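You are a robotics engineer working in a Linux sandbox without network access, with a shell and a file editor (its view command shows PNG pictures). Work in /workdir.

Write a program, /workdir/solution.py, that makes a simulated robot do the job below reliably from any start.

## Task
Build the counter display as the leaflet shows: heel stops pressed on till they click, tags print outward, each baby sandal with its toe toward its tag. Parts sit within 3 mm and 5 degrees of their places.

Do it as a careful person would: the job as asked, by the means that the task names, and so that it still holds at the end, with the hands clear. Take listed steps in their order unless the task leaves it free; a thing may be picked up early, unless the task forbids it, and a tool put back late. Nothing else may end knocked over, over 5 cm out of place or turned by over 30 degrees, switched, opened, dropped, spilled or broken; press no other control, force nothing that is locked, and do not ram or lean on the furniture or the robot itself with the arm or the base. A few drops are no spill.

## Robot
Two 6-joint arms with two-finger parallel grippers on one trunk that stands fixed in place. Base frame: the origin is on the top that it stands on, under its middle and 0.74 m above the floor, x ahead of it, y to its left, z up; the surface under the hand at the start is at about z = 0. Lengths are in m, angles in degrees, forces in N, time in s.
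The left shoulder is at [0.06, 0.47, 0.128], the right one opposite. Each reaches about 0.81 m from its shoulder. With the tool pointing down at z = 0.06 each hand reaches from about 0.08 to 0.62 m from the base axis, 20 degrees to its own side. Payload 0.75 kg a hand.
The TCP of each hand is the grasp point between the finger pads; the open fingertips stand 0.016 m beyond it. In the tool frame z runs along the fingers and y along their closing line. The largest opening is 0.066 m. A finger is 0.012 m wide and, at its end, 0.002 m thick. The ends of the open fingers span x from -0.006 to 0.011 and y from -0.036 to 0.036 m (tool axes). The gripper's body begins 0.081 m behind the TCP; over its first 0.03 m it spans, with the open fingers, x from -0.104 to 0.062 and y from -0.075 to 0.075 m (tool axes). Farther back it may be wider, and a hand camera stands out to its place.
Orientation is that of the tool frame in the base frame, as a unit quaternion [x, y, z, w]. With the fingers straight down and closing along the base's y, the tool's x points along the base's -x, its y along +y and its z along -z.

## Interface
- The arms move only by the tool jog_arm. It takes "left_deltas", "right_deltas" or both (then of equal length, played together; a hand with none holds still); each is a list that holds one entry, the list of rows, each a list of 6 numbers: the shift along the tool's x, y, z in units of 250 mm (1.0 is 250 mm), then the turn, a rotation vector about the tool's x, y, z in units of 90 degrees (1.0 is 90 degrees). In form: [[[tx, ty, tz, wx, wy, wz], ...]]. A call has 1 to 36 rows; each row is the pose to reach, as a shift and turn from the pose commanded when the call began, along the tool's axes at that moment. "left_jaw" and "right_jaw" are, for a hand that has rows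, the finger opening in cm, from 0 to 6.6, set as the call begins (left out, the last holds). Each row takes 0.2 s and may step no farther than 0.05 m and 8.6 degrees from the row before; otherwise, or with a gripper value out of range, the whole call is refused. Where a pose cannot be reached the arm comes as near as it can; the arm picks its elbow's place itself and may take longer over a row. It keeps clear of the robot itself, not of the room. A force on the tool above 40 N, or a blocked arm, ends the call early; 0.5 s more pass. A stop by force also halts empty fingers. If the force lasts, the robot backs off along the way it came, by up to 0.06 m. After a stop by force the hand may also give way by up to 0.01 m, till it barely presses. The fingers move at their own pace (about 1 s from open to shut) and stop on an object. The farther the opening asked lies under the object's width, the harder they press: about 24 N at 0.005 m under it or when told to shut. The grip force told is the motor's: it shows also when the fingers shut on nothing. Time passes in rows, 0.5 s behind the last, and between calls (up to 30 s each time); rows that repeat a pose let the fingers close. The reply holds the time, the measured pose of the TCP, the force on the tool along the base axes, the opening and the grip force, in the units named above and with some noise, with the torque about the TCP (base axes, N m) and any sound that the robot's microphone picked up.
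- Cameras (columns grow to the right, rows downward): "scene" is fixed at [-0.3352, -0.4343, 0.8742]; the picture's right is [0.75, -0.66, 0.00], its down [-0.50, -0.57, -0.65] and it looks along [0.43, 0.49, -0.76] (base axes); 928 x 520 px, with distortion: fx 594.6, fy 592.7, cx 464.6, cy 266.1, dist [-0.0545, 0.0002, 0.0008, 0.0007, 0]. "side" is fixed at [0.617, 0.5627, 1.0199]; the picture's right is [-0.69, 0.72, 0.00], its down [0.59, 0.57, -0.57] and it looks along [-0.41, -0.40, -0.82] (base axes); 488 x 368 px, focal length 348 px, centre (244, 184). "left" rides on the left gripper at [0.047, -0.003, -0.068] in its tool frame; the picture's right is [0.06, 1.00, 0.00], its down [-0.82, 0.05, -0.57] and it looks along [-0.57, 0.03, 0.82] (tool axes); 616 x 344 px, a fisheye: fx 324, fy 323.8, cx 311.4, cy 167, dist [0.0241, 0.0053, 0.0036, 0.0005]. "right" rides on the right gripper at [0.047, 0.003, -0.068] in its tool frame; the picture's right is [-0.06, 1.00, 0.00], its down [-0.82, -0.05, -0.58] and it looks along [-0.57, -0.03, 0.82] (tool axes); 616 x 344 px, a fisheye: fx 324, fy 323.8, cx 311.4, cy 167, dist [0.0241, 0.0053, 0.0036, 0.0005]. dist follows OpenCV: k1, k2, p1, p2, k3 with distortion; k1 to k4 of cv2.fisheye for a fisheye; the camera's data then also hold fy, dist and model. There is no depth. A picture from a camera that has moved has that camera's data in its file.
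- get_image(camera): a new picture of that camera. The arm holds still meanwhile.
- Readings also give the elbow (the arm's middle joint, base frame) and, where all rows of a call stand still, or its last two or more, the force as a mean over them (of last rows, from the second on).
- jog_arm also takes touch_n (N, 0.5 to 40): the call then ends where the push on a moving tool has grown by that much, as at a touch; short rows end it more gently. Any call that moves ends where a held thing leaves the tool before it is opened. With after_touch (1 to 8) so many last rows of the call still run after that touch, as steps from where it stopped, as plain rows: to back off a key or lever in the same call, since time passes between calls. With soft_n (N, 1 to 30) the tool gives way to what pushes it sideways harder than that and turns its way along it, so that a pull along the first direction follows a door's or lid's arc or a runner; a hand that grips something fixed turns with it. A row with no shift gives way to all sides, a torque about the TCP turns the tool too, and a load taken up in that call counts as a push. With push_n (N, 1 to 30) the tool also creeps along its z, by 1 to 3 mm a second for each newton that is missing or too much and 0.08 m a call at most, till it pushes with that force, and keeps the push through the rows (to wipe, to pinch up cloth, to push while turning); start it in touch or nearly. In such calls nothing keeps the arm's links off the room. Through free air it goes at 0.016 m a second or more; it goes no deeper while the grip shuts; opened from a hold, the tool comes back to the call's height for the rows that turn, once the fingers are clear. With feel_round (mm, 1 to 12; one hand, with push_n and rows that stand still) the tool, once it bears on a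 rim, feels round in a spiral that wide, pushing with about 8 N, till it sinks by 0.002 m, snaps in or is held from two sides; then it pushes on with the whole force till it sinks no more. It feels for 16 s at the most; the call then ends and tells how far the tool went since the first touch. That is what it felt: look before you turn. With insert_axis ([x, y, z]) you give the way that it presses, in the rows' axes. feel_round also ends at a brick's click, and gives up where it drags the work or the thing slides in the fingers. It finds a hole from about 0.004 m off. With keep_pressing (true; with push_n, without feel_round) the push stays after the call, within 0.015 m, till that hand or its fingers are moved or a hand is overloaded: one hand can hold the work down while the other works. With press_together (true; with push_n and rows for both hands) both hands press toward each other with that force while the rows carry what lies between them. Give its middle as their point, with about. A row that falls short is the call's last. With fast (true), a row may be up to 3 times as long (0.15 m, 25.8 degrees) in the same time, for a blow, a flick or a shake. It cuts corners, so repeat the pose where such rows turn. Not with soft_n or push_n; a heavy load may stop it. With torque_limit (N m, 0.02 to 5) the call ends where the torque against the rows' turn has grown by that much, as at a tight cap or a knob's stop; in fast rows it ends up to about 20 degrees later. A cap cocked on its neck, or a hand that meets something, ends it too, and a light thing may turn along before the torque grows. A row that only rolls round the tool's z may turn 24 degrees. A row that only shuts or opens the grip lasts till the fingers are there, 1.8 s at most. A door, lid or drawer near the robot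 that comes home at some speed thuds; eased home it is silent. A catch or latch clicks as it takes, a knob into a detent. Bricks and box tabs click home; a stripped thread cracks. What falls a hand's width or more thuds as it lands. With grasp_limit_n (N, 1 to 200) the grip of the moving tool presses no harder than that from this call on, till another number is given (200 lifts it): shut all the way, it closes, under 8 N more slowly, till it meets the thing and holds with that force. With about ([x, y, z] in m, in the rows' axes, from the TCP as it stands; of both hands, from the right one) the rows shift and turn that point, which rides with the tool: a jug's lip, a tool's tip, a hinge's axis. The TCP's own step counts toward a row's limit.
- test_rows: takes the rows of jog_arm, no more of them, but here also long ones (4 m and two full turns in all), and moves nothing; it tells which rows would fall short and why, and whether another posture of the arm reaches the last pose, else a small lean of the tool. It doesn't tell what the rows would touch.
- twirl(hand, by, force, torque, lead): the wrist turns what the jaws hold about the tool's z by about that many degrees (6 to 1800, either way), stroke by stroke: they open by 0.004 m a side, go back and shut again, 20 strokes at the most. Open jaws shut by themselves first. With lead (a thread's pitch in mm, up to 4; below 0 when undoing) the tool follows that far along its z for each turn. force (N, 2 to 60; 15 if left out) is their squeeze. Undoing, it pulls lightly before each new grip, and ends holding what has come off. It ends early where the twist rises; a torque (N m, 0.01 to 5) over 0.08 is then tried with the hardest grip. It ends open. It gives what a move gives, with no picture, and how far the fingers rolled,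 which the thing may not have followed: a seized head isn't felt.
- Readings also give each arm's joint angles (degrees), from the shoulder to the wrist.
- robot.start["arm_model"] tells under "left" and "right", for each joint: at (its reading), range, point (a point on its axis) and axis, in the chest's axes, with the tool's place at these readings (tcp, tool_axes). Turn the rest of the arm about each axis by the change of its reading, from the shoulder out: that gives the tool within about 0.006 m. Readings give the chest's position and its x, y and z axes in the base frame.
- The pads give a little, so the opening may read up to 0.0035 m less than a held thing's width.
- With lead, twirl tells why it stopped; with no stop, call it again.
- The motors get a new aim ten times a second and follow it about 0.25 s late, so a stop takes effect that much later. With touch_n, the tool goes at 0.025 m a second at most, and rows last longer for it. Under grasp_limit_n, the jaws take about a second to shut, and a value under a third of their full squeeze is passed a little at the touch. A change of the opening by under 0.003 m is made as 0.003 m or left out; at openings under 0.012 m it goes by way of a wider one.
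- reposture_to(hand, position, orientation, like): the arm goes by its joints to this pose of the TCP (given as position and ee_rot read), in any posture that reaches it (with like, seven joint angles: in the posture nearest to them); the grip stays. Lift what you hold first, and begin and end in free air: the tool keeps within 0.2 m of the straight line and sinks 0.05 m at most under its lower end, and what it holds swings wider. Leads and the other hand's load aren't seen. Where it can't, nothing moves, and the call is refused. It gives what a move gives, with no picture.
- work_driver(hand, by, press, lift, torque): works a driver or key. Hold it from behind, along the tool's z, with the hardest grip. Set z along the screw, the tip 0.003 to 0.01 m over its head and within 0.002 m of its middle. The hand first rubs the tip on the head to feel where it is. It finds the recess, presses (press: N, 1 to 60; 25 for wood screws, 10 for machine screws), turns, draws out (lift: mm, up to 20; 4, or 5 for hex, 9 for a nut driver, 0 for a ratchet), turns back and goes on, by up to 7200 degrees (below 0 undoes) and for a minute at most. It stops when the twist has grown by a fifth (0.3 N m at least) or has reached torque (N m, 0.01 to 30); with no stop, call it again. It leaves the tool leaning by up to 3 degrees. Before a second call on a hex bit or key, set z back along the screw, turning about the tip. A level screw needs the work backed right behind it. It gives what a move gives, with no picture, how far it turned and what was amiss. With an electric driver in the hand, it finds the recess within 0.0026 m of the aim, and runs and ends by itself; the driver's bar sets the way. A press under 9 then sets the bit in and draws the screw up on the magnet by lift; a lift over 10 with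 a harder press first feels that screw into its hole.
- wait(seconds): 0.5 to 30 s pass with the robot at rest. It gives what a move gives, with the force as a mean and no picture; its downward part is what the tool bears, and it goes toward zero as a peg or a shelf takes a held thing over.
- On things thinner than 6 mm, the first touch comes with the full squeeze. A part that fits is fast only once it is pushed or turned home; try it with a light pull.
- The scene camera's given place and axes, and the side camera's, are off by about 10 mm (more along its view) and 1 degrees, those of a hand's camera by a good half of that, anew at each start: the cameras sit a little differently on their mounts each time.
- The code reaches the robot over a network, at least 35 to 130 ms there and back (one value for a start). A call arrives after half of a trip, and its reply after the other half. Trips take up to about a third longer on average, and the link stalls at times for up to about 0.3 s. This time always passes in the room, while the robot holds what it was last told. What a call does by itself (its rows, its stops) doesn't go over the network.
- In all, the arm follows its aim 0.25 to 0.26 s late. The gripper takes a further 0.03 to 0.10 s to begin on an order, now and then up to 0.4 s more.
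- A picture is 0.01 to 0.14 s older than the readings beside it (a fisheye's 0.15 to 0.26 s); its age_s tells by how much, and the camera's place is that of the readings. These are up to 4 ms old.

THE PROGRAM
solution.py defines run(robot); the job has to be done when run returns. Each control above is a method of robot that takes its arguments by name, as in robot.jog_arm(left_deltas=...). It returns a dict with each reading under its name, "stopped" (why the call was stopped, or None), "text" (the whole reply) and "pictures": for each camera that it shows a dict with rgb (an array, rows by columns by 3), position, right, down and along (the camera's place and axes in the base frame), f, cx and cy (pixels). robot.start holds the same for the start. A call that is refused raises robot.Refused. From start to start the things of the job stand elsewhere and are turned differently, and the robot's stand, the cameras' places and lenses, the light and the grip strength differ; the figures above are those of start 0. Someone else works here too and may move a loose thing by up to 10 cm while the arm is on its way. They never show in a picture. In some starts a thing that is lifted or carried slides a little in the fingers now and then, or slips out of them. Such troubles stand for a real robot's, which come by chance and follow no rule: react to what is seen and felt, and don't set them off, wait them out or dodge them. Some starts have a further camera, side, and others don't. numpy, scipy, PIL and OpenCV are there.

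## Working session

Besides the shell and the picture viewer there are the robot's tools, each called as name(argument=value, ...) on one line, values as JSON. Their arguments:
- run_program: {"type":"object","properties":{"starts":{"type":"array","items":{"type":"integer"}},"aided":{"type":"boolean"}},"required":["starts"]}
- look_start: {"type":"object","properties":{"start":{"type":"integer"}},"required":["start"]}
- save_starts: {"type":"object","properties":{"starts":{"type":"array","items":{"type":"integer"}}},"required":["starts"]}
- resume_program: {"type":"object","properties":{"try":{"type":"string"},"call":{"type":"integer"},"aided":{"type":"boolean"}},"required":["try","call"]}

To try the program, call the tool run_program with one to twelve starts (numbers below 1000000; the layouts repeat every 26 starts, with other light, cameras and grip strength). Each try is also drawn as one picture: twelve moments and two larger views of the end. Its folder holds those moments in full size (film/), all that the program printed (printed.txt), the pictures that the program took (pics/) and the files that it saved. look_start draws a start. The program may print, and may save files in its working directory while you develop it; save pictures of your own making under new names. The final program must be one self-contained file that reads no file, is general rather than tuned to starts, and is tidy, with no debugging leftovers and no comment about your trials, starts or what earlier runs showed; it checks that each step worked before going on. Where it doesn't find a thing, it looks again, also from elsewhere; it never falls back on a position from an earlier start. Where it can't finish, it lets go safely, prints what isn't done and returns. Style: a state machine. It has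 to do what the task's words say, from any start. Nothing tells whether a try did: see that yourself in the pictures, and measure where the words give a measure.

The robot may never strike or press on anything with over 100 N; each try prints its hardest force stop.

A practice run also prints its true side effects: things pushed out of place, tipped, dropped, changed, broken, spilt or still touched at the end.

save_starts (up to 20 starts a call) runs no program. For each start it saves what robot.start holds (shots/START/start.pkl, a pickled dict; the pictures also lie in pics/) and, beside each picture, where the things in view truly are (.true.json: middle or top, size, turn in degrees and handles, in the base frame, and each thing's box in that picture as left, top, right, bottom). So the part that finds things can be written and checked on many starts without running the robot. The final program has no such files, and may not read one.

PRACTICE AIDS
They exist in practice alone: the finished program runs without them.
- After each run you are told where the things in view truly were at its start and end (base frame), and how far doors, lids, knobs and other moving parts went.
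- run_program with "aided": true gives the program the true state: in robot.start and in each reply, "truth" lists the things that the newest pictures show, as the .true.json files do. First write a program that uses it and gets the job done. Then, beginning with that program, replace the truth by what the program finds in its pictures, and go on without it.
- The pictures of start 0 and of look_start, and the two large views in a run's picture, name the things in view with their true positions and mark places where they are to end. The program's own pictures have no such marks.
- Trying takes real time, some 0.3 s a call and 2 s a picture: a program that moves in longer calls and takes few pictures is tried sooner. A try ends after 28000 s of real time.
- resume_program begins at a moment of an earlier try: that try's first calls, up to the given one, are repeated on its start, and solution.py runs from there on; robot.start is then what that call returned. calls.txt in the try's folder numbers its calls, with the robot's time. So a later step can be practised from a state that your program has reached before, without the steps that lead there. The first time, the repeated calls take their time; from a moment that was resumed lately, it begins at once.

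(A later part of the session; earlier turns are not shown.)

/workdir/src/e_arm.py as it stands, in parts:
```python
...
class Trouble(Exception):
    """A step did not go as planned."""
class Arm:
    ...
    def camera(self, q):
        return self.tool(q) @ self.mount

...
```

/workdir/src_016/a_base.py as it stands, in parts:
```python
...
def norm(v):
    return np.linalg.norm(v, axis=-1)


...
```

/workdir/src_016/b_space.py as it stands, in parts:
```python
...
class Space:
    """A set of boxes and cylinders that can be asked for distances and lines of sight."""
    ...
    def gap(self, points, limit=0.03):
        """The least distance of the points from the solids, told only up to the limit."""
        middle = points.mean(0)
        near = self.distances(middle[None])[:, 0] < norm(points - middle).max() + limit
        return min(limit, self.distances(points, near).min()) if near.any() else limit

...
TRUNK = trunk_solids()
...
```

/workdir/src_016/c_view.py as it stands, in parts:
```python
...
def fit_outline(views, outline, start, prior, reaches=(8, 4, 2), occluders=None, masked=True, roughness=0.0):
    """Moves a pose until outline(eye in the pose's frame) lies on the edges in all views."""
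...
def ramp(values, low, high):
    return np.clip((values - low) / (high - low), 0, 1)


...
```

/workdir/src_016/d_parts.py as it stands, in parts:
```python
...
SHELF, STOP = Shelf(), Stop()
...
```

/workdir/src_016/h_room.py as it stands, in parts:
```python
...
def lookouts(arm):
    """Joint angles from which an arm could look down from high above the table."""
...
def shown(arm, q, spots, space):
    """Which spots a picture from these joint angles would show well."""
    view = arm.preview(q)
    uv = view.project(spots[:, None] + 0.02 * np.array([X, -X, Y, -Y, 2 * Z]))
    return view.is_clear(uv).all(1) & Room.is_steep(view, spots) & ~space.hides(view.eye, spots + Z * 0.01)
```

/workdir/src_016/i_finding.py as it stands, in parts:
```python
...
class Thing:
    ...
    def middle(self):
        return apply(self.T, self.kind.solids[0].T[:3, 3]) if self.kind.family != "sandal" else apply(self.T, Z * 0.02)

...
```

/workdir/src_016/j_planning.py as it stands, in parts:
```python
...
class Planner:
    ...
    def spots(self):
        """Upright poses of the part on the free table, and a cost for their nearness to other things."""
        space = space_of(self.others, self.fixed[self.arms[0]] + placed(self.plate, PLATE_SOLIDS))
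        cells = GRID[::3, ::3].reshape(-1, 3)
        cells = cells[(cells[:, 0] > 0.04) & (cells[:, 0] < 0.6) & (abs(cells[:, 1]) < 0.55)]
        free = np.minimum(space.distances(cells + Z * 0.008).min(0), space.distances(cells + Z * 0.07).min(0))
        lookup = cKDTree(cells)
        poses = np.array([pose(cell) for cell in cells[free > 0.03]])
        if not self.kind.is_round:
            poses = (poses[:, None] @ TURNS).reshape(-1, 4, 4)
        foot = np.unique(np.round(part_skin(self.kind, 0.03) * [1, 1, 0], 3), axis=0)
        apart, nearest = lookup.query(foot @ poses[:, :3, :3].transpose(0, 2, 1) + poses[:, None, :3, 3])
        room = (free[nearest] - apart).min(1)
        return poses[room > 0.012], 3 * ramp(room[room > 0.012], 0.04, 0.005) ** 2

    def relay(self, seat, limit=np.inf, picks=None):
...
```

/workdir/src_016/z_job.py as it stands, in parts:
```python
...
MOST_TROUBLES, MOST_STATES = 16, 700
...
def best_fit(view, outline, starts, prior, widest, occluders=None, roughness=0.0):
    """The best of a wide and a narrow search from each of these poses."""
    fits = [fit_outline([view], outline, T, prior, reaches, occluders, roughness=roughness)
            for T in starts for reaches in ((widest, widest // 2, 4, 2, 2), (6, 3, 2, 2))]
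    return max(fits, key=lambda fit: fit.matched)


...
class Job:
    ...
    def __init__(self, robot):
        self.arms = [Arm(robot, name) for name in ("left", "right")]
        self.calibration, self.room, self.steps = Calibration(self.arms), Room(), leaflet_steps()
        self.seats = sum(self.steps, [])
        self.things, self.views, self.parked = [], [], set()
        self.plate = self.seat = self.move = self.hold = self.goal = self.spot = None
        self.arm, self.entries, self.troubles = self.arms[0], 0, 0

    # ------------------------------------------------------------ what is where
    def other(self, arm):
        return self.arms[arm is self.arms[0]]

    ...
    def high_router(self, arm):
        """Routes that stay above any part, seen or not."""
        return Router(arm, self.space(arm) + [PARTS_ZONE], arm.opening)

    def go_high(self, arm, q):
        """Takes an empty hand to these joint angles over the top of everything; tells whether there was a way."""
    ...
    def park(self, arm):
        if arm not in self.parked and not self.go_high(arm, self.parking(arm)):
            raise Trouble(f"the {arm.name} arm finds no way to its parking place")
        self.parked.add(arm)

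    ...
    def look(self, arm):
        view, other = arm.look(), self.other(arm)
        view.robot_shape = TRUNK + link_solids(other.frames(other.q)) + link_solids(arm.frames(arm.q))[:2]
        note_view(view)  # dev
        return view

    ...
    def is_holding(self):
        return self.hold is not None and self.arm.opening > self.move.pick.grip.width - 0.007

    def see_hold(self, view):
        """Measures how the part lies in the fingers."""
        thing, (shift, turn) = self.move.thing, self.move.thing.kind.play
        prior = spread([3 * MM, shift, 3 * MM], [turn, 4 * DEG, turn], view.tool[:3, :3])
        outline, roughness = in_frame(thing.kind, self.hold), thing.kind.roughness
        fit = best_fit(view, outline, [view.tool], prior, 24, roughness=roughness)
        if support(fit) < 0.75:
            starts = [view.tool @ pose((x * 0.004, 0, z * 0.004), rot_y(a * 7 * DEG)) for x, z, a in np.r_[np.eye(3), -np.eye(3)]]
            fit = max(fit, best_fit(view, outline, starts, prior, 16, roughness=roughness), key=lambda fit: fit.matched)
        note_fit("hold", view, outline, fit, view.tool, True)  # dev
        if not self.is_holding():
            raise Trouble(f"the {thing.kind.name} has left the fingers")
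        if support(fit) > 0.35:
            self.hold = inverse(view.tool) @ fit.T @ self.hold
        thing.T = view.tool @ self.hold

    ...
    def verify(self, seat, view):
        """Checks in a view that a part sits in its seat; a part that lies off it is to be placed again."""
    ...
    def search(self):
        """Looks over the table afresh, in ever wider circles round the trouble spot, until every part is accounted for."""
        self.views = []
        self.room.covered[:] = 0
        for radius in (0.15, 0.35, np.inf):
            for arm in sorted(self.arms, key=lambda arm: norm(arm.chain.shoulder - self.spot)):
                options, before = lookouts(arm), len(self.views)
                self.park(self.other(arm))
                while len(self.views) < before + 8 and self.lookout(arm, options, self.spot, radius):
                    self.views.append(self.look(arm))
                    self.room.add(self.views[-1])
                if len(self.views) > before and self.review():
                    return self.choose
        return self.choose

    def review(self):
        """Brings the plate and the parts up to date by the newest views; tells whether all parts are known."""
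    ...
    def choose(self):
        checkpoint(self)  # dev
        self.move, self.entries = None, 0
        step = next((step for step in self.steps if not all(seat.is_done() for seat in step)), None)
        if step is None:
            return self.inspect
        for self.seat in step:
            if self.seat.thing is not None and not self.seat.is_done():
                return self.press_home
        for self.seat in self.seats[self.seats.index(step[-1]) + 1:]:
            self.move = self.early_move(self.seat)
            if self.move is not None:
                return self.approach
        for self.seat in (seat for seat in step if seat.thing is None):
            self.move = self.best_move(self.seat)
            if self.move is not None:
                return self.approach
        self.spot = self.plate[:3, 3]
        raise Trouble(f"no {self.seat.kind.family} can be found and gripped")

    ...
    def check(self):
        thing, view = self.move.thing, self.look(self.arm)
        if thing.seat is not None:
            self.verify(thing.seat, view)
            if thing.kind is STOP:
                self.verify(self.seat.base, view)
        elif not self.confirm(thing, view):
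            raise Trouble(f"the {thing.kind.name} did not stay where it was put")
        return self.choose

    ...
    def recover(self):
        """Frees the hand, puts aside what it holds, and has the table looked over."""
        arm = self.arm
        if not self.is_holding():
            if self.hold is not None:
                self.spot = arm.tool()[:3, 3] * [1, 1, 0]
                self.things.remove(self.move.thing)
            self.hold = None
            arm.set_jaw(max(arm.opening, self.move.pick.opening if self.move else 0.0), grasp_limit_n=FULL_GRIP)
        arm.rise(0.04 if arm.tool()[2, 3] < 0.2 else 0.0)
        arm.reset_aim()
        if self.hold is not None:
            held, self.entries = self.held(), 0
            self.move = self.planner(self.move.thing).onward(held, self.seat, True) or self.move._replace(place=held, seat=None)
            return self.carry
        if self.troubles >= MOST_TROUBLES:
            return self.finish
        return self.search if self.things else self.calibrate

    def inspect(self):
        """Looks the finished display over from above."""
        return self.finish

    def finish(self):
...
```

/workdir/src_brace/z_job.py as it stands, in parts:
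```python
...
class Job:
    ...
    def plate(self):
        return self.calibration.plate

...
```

```bash
cd /workdir && cat runs/018_start21/notes.txt | cut -d' ' -f3-
```

```text
left r0.36 None h0 27 h 10 [ 0.5] end [-2.0 -0.4  0.5] turn 0.1
left r0.36 [0, 1, 4] h0 28 h 9 [ 0.7  0.6  0.8  0.9  1.3  2.3  0.4] end [ 0.1 -0.5  0.8] turn 0.7
left r0.36 [0, 1, 2] h0 27 h 13 [ 2.4  0.6  1.6  1.4  0.5] end [-1.6 -0.4 -1.2] turn 0.8
left r0.40 None h0 26 h 12 [ 0.5] end [-1.8  1.1 -2.5] turn 0.7
left r0.40 [0, 1, 4] h0 32 h 11 [ 0.8  0.7  0.4] end [-0.3  0.2 -2.5] turn 0.3
left r0.40 [0, 1, 2] h0 23 h 12 [ 1.8  1.5  0.8  0.4] end [-1.1 -0.0 -1.8] turn 0.6
left r0.44 None h0 28 h 12 [ 0.7  1.2  0.5] end [ 0.1 -0.6 -1.7] turn 0.4
left r0.44 [0, 1, 4] h0 26 h 11 [ 0.8  1.2  0.4] end [ 0.9 -0.3  0.8] turn 0.8
left r0.44 [0, 1, 2] h0 31 h 13 [ 1.2  1.6  1.1  0.2] end [ 0.5 -1.3 -0.4] turn 0.4
left r0.48 None h0 31 h 14 [ 1.1  0.4] end [-0.4  1.6 -1.6] turn 0.7
left r0.48 [0, 1, 4] h0 25 h 11 [ 0.9  0.9  0.9  0.4] end [ 0.2  1.1 -4.2] turn 0.6
left r0.48 [0, 1, 2] h0 27 h 10 [ 1.9  0.9  2.1  1.9  1.3  0.1] end [-0.5  1.0 -3.6] turn 0.5
left r0.52 None h0 28 h 17 [ 3.6  2.9  0.7  0.2] end [ 0.2  0.1 -1.7] turn 0.2
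left r0.52 [0, 1, 4] h0 16 h 9 [ 3.0  0.9  0.9  1.3  0.4] end [-0.6  0.5 -3.1] turn 0.7
left r0.52 [0, 1, 2] h0 31 h 14 [ 1.2  0.7  1.0  0.4] end [ 1.7 -1.1 -2.2] turn 0.2
left r0.56 None h0 27 h 16 [ 0.9  1.5  0.5] end [ 0.8 -1.9 -0.6] turn 0.5
left r0.56 [0, 1, 4] h0 25 h 11 [ 0.9  1.0  1.6  1.7  1.1  0.6] end [ 1.7 -2.1 -1.2] turn 0.7
left r0.56 [0, 1, 2] h0 28 h 15 [ 1.2  1.5  0.6] end [ 0.3 -1.8 -1.0] turn 0.4
left r0.60 None h0 29 h 14 [ 1.5  1.4  0.6] end [ 0.8 -0.3 -1.7] turn 0.2
left r0.60 [0, 1, 4] h0 21 h 15 [ 2.3  0.2] end [-0.0  0.2 -3.1] turn 0.5
left r0.60 [0, 1, 2] h0 31 h 15 [ 1.7  0.5] end [ 1.6  0.8 -0.2] turn 0.2
right r0.36 None h0 30 h 12 [ 0.2] end [ 0.9  0.1 -2.7] turn 0.3
right r0.36 [0, 1, 4] h0 25 h 10 [ 1.7  1.0  1.1  0.7  0.8  0.4] end [ 0.5  0.2 -0.5] turn 0.8
right r0.36 [0, 1, 2] h0 24 h 11 [ 0.3] end [-0.6  0.2 -1.3] turn 0.2
right r0.40 None h0 30 h 12 [ 0.7  0.6  0.6] end [-0.7 -0.5 -0.1] turn 0.2
right r0.40 [0, 1, 4] h0 21 h 11 [ 1.4  1.3  0.2] end [ 1.0  0.5 -0.9] turn 0.7
right r0.40 [0, 1, 2] h0 29 h 8 [ 1.1  2.5  0.9  0.2] end [-0.5  0.3 -1.8] turn 0.3
right r0.44 None h0 27 h 11 [ 1.6  1.6  1.1  1.8  2.6  1.7  1.6  0.7] end [-1.0 -0.6 -0.1] turn 0.2
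right r0.44 [0, 1, 4] h0 29 h 10 [ 1.4  0.8  0.5] end [ 0.5  0.9 -1.0] turn 0.4
right r0.44 [0, 1, 2] h0 29 h 12 [ 1.5  1.5  0.4] end [-0.7 -0.6 -2.9] turn 0.6
right r0.48 None h0 31 h 15 [ 0.8  1.2  0.6] end [ 0.8  0.6 -0.6] turn 0.1
right r0.48 [0, 1, 4] h0 23 h 14 [ 0.6  0.6] end [-0.0 -0.2 -0.5] turn 0.1
right r0.48 [0, 1, 2] h0 31 h 15 [ 1.2  1.4  0.9  0.8  0.3] end [ 2.1 -1.0 -0.9] turn 0.4
right r0.52 None h0 30 h 14 [ 2.1  0.9  0.4] end [ 0.1  1.0 -0.3] turn 0.3
right r0.52 [0, 1, 4] h0 26 h 13 [ 2.4  1.0  0.7  0.5] end [-0.8  0.3 -1.5] turn 0.4
right r0.52 [0, 1, 2] h0 27 h 12 [ 1.4  1.7  1.6  1.2  1.6  0.5] end [-0.9 -0.8 -4.2] turn 0.7
right r0.56 None h0 29 h 12 [ 0.9  1.0  0.1] end [ 0.1  0.1 -2.6] turn 0.3
right r0.56 [0, 1, 4] h0 29 h 9 [ 2.4  0.8  0.8  1.4  1.3  1.3  0.5] end [-0.0 -1.8 -1.2] turn 0.4
right r0.56 [0, 1, 2] h0 29 h 17 [ 1.2  0.9  0.8  0.6] end [ 0.7  0.7 -1.7] turn 0.6
right r0.60 None h0 27 h 16 [ 1.5  2.3  3.2  1.0  1.0  0.9  0.8] end [-0.2  0.1  0.1] turn 0.5
right r0.60 [0, 1, 4] h0 27 h 12 [ 2.9  1.2  1.2  1.4  1.3  1.4  1.1  0.6] end [-1.9 -0.2 -2.1] turn 0.2
right r0.60 [0, 1, 2] h0 31 h 12 [ 1.0  1.2  0.9  0.2] end [-1.3  1.0 -0.6] turn 0.5
END cpu 2
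```

```bash
cd /workdir && head -30 runs/016_start0/notes.txt | cut -c1-200; grep -n -A40 "heel stop" runs/016_start21/notes.txt | cut -c1-200 | tail -70
```

```text
71 t148 stock missing [] plate (301.3 98.5 -0.1 | 0.0 -0.0 -0.1) 34
71 t148 MOVE green tag (473.8 23.3 0.5 | -0.0 0.1 -135.1) -> relay (592.0 532.0 0.0 | 0.0 0.0 0.0) left tilt 15 15 open 23 cost 0.0 0.3
74 t170   confirm v34 30/31 [ 0.5 -0.1 -0.7  0.  -0.  -0.3]
75 t172   down 31 [2.9 1.1 0.7] 2.6
76 t173   down 22 [ 1.6  2.6 -2.8] 2.3
77 t174   down 6 [-2.4 -1.1  0.8] 2.9
78 t175   down 0 [-2.   0.1 -3.5] 1.2
79 t177   grip 0.008 23.8 [-1.9  0.3 -4.2]
81 t179   hold v35 27/27 [-1.3  0.1  0.7  0.1 -0.6 -0.2]
81 t179 MOVE green tag (473.1 23.9 31.5 | -0.6 -0.0 -135.2) -> relay (160.0 -104.0 0.0 | 0.0 0.0 -105.0) left tilt 14 14 open 23 cost 0.0 0.2
83 t184   hold v36 27/27 [-0.1  0.   0.4  0.2 -0.   0.2]
85 t187    miss [-0.2  0.7] h 2.3 [-0.5 -7.   8.8  1.2 -6.3  1.1]
86 t189    sink 2.8 -> -0.2 [-1.5, 5.7, 0.1]
86 t189   set [-0.   0.9 -0.7 -0.4  0.1  0.1] [-1.5, 5.7, 0.1] 24.4
90 t193   confirm v37 37/44 [ 0.1  1.1 -1.8  0.   0.   0.1]
90 t193 MOVE short post (468.1 130.2 0.4 | -0.0 -0.0 2.2) -> short post in the left column left tilt 0 0 open 40 cost 0.0 0.0
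92 t197   confirm v38 40/41 [ 0.6 -0.2  0.3 -0.  -0.  -0. ]
93 t198   down 48 [-0.9 -1.3 -0.2] -0.2
94 t200   down 39 [-1.  -1.1  2.8] 0.9
95 t201   down 6 [ 1.5 -1.2  7.7] 2.5
96 t202   down 0 [-0.3  0.2  0.2] 2.7
97 t204   grip 0.0246 24.7 [-1.1 -0.2 -1.3]
99 t206   hold v39 18/18 [ 0.6  0.1 -0.1 -0.2 -1.8 -0. ]
101 t208   hold v40 16/18 [-0.1  0.1  0.1 -0.1  0.  -0. ]
101 t208   seat v40 16/16 [ 0.5  0.4 -0.1  0.   0.  -0. ]
103 t211    miss [-1.  0.] h 10.6 [  0.9 -13.6  -1.   -0.2   3.2   2.6]
104 t212    miss [-0.2 -0.4] h 8.5 [  0.6 -13.7   3.5  -0.1  -4.8  -1.3]
105 t214    sink 13.0 -> 2.0 [-2.6, 2.8, 1.0]
106 t215    sink 2.0 -> 1.4 [-0.4, 0.1, 2.5]
107 t217    sink 1.4 -> -0.8 [-0.1, -1.3, 2.4]
191:311 t514 MOVE heel stop (355.6 -338.3 -1.3 | 0.0 -0.0 11.5) -> heel stop in the left column right tilt 20 20 open 34 cost 0.1 0.6
192-313 t520   confirm v74 27/30 [ 1.1  1.2 -0.2  0.  -0.  -0. ]
193-314 t521   down 31 [-0.1 -0.  -0.2] 2.7
194-315 t522   down 22 [-1.1  0.5  0.2] 3.5
195-316 t523   down 6 [-0.7  0.1 -0.9] 3.1
196-317 t525   down 0 [-0.3 -1.1 -0.2] 3.6
197-318 t526   grip 0.0183 33.5 [-1.7  2.8 -0.6]
198-320 t528   hold v75 13/16 [-0.7 -0.1 -0.6  0.  -0.8 -0. ]
199-323 t535   hold v76 16/16 [ 0.1  0.  -0.  -0.  -0.3  0. ]
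200-323 t535   seat v76 28/38 [ 0.2 -0.4  0.2 -0.   0.  -0.3]
201-325 t538    miss [ 1.9 -1.5] h 8.4 [-2.5 -8.9  2.2  1.  -0.6  3.5]
202-326 t539    miss [ 0.4 -0. ] h 13.8 [-0.6 -9.5 -6.3  1.   4.8  2.5]
203-327 t540    sink 18.3 -> 7.4 [-1.1, -1.0, 1.3]
204-328 t542    sink 7.4 -> -0.5 [2.0, 1.8, 3.5]
205-329 t542   hold v77 12/17 [ 5.2  0.4 -6.3 -0.2 -0.1  0.1]
206-329 t542   set [-5.4 -4.7  8.3 -0.   0.1 -0.1] [2.0, 1.8, 3.5] 3.7
207-331 t544   hold v78 16/16 [-4.7 -0.4  5.3  0.1 -3.  -0.1]
208-331 t544   seat v78 32/39 [-0.3 -0.4  0.5  0.   0.  -0.5]
209-333 t546    miss [-0.2 -0.6] h -2.0 [-0.7 -2.1  7.4  1.6 -3.7  2.6]
210-334 t548    miss [ 0.  -0.9] h 2.7 [ -0.6 -10.4  15.5   0.7  -9.5  -1.4]
211-335 t549    miss [ 1.4 -0.3] h 13.3 [ -0.8 -10.7  -2.6  -1.2   0.7  -1.4]
212-336 t550    miss [-0.3 -0.5] h 9.4 [  0.4 -13.7  10.   -1.1  -5.9   0.6]
213-337 t552    sink 13.9 -> 14.7 [-5.6, -12.0, -1.7]
214-338 t553    sink 14.7 -> 0.9 [1.7, 2.8, 2.0]
215-339 t555    sink 0.9 -> -2.7 [-0.7, -0.7, 2.8]
216-340 t555   hold v79 13/16 [-0.5  0.1  0.6 -0.1 -2.2  0. ]
217-340 t555   set [ 0.3  0.5  1.3  1.1 -1.1 -0. ] [-0.7, -0.7, 2.8] 2.6
218-344 t559   seat v80 24/26 [-0.2 -0.2  0.2 -0.   0.  -0.5]
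219:344 t559   verify heel stop v80 29/30 [ 0.8  0.7 -0.1  0.2 -0.1  0. ]
220-344 t559   seat v80 1/1 [-0. -0. -0. -0.  0.  0.]
221-344 t559   verify shelf v80 24/28 [-0.7 -1.5  3.1 -0.3  2.   0.2]
222-344 t559 PRESS right (38.0 2.0 36.1 | -160.0 18.9 -83.3) 0.36796764321137215
223-346 t562   seat v81 28/47 [-0.8  0.6  0.7 -0.1  0.1 -0.7]
224-348 t564    miss [-0.7  1. ] h 7.2 [ 0.6 -7.6  2.6  0.6 -4.7 -0.4]
225-349 t565    miss [-1.   0.1] h 7.8 [ 0.7 -8.2  1.7  0.7 -0.7 -0.3]
226-350 t567    sink 8.8 -> 7.5 [0.8, 1.9, 1.7]
227-351 t568    sink 7.5 -> 3.2 [-2.4, -5.8, 2.3]
228-352 t570    sink 3.2 -> 3.1 [-1.5, -3.1, 5.3]
229-353 t572    sink 3.1 -> 3.0 [-2.1, -5.7, 6.5]
230-354 t573    sink 3.0 -> 3.3 [-3.8, -7.8, 9.5]
231-355 t574   press [ 1.   3.7  1.5  0.1 -0.4  0.5] [-1.3, -1.3, 15.3] [-0.13, -0.24, 0.04] 0.0659
232-356 t576   ! jog_arm None heard: snap
233-356 t576   press [0.9 2.9 1.  0.1 0.  0.1] [-0.6, 0.2, 20.8] [-0.04, -0.4, -0.01] 0.0655
234-359 t579   seat v82 40/50 [-0.9  1.1  0.4 -0.1  0.  -0.3]
235:359 t579   verify heel stop v82 28/30 [ 1.3  0.3 -0.6  0.1 -0.7  0. ]
236-359 t579   seat v82 0/0 [0. 0. 0. 0. 0. 0.]
237-359 t579   verify shelf v82 46/52 [-0.4  0.8  1.1 -1.6  0.3 -0. ]
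238-359 t579 END cpu 54
```

```bash
cd /workdir && python3 - <<'E'
p='src/z_job.py';s=open(p).read()
def rep(a,b):
    global s
    assert s.count(a)==1,(s.count(a),a)
    s=s.replace(a,b)
rep('''    """The best of a wide and a narrow search from each of these poses."""
    fits = [fit_outline([view], outline, T, prior, reaches, occluders, roughness=roughness)
            for T in starts for reaches in ((widest, widest // 2, 4, 2, 2), (6, 3, 2, 2))]
    return max(fits, key=lambda fit: fit.matched)
''','''    """The best of a narrow and a wide search from each of these poses; the first gives way only to a clearly better one."""
    fits = [fit_outline([view], outline, T, prior, reaches, occluders, roughness=roughness)
            for T in starts for reaches in ((6, 3, 2, 2), (widest, widest // 2, 4, 2, 2))]
    first, best = (max(some, key=lambda fit: fit.matched) for some in (fits[:2], fits))
    return best if best.matched > 1.15 * first.matched + 3 else first
''')
rep('''            fit = max(fit, best_fit(view, outline, starts, prior, 16, roughness=roughness), key=lambda fit: fit.matched)
''','''            fit = best_fit(view, outline, [view.tool] + starts, prior, 24, roughness=roughness)
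''')
rep('''            self.verify(thing.seat, view)
            if thing.kind is STOP:
                self.verify(self.seat.base, view)
''','''            self.verify(thing.seat, view)
''')
rep('''        self.arm, self.entries, self.troubles = self.arms[0], 0, 0
''','''        self.arm, self.entries, self.troubles, self.is_in_doubt = self.arms[0], 0, 0, False
''')
rep('''        self.move, self.entries = None, 0
        step =''','''        self.move, self.entries = None, 0
        if self.troubles >= MOST_TROUBLES:
            return self.finish
        if self.is_in_doubt:
            return self.search
        step =''')
rep('''        self.views = []
        self.room.covered[:] = 0
''','''        self.views, self.is_in_doubt = [], False
        self.room.covered[:] = 0
''')
rep('''        arm = self.arm
        if not self.is_holding():''','''        arm, self.is_in_doubt = self.arm, True
        if not self.is_holding():''')
rep('''        if self.troubles >= MOST_TROUBLES:
            return self.finish
        return self.search if self.things else self.calibrate

    def inspect(self):
        """Looks the finished display over from above."""
        return self.finish
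''','''        return self.choose if self.things else self.calibrate

    def inspect(self):
        """Looks the finished display over from above."""
        self.views, self.spot = [], self.plate[:3, 3]
        spots = np.array([seat.thing.middle() for seat in self.seats[-6:]])
        for arm in (self.arm, self.other(self.arm)):
            self.park(self.other(arm))
            options = sorted(lookouts(arm), key=lambda q: norm(arm.camera(q)[:3, 3] - spots.mean(0)) - shown(arm, q, spots, Space(TRUNK)).sum())
            if any(self.high_router(arm).gap(q) > 0.025 and self.go_high(arm, q) for q in options):
                self.views.append(self.look(arm))
        if not self.review():
            raise Trouble("a part has left its place")
        return self.finish
''')
open(p,'w').write(s)
p='src/j_planning.py';s=open(p).read()
rep('''        return poses[room > 0.012], 3 * ramp(room[room > 0.012], 0.04, 0.005) ** 2
''','''        cost = 3 * ramp(room, 0.04, 0.005) ** 2 + 0.5 * norm(poses[:, :3, 3] - self.plate[:3, 3])
        return poses[room > 0.012], cost[room > 0.012]
''')
rep("and a cost for their nearness to other things.","and a cost for crowded and for outlying ones.")
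open(p,'w').write(s)
E
python3 build.py dev
```

```text
2261 lines
```

run_program(starts=[5,6])

```text
start 5: the program ran to its end; ended at 1218 s after 745 calls; force stops 0; side effects: none; picture: runs/019_start5/film.png
truly, at the start (base frame, m): short post middle [0.457, 0.073, 0.024], turned 5.0 degrees; short post middle [0.522, -0.261, 0.024], turned 89.0 degrees; display shelf middle [0.06, 0.14, 0.009], turned -105.0 degrees; article tag middle [0.352, -0.384, 0.017], turned -57.0 degrees; baby sandal middle [0.249, -0.252, 0.028], turned -90.0 degrees; medium post middle [0.594, 0.353, 0.042], turned 59.0 degrees; medium post middle [0.42, 0.499, 0.042], turned -47.0 degrees; display shelf middle [0.278, 0.333, 0.009], turned -82.0 degrees; article tag middle [0.466, -0.216, 0.017], turned -8.0 degrees; baby sandal middle [0.195, -0.369, 0.024], turned -1.0 degrees; tall post middle [0.437, 0.318, 0.059], turned -124.0 degrees; tall post middle [0.501, 0.344, 0.059], turned -104.0 degrees; display shelf middle [0.263, 0.472, 0.009], turned -61.0 degrees; article tag middle [0.461, -0.324, 0.017], turned 92.0 degrees; baby sandal middle [0.184, -0.163, 0.027], turned -104.0 degrees; heel stop middle [0.386, -0.289, 0.011], turned -104.0 degrees
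truly, at the end (base frame, m): short post middle [0.375, 0.135, 0.048], turned 14.0 degrees; short post middle [0.275, 0.135, 0.048], turned 152.0 degrees; display shelf middle [0.326, -0.035, 0.143], turned -90.0 degrees; article tag middle [0.208, 0.134, 0.033], turned -90.0 degrees; baby sandal middle [0.318, 0.136, 0.101], turned -89.0 degrees; medium post middle [0.275, 0.05, 0.066], turned -56.0 degrees; medium post middle [0.375, 0.05, 0.066], turned -110.0 degrees; display shelf middle [0.325, 0.136, 0.073], turned -90.0 degrees; article tag middle [0.208, 0.05, 0.033], turned -89.0 degrees; baby sandal middle [0.317, 0.049, 0.132], turned -90.0 degrees; tall post middle [0.275, -0.035, 0.083], turned -167.0 degrees; tall post middle [0.375, -0.035, 0.083], turned -147.0 degrees; display shelf middle [0.326, 0.05, 0.108], turned -90.0 degrees; article tag middle [0.208, -0.034, 0.033], turned -90.0 degrees; baby sandal middle [0.317, -0.036, 0.17], turned -93.0 degrees; heel stop middle [0.401, 0.05, 0.119], turned 76.0 degrees
Trouble: the heel stop did not stay where it was put.
The red sandal in the left column sits badly and is placed again.
The red sandal in the left column sits badly and is placed again.
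The blue sandal in the middle column sits badly and is placed again.
The green sandal in the right column sits badly and is placed again.
The green sandal in the right column sits badly and is placed again.
The display is built.

start 6: the program ran to its end; ended at 1054 s after 644 calls; force stops 0; side effects: none; picture: runs/019_start6/film.png
truly, at the start (base frame, m): short post middle [0.483, 0.251, 0.024], turned 125.0 degrees; short post middle [0.365, -0.125, 0.024], turned 99.0 degrees; display shelf middle [0.318, 0.285, 0.009], turned -95.0 degrees; article tag middle [0.522, -0.235, 0.017], turned -69.0 degrees; baby sandal middle [0.212, -0.204, 0.028], turned -70.0 degrees; medium post middle [0.45, 0.356, 0.042], turned -40.0 degrees; medium post middle [0.574, 0.47, 0.042], turned -129.0 degrees; display shelf middle [0.262, 0.39, 0.009], turned -80.0 degrees; article tag middle [0.399, -0.333, 0.017], turned -26.0 degrees; baby sandal middle [0.145, -0.354, 0.024], turned 79.0 degrees; tall post middle [0.398, 0.407, 0.059], turned -100.0 degrees; tall post middle [0.574, 0.368, 0.059], turned -90.0 degrees; display shelf middle [0.34, 0.586, 0.009], turned 40.0 degrees; article tag middle [0.411, -0.258, 0.017], turned -7.0 degrees; baby sandal middle [0.197, -0.103, 0.027], turned -95.0 degrees; heel stop middle [0.533, -0.141, 0.011], turned -62.0 degrees
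truly, at the end (base frame, m): short post middle [0.375, 0.185, 0.048], turned 145.0 degrees; short post middle [0.275, 0.185, 0.048], turned 96.0 degrees; display shelf middle [0.324, 0.185, 0.073], turned -91.0 degrees; article tag middle [0.208, 0.184, 0.033], turned -91.0 degrees; baby sandal middle [0.212, -0.204, 0.028], turned -70.0 degrees; medium post middle [0.275, 0.1, 0.066], turned -31.0 degrees; medium post middle [0.375, 0.1, 0.066], turned -172.0 degrees; display shelf middle [0.324, 0.1, 0.108], turned -90.0 degrees; article tag middle [0.114, 0.162, 0.017], turned 0.0 degrees; baby sandal middle [0.145, -0.354, 0.024], turned 79.0 degrees; tall post middle [0.375, 0.015, 0.083], turned -141.0 degrees; tall post middle [0.275, 0.015, 0.083], turned -160.0 degrees; display shelf middle [0.326, 0.014, 0.143], turned -90.0 degrees; article tag middle [0.411, -0.258, 0.017], turned -7.0 degrees; baby sandal middle [0.197, -0.103, 0.027], turned -95.0 degrees; heel stop middle [0.399, 0.1, 0.119], turned -39.0 degrees
Trouble: the heel stop did not stay where it was put.
Trouble: the heel stop is not where it was.
Trouble: the heel stop in the middle column is not there.
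Trouble: the blue tag is not where it was.
Trouble: the blue tag is not where it was.
Trouble: the blue tag is not where it was.
Trouble: the blue tag is not where it was.
Trouble: the blue tag is not where it was.
Trouble: the blue tag is not where it was.
Trouble: the blue tag is not where it was.
Trouble: the blue tag is not where it was.
Trouble: the blue tag is not where it was.
Trouble: the blue tag is not where it was.
Trouble: the blue tag is not where it was.
Trouble: the blue tag is not where it was.
Trouble: the blue tag is not where it was.
Not done: blue tag in the middle column; green tag in the right column; red sandal in the left column; blue sandal in the middle column; green sandal in the right column.
```

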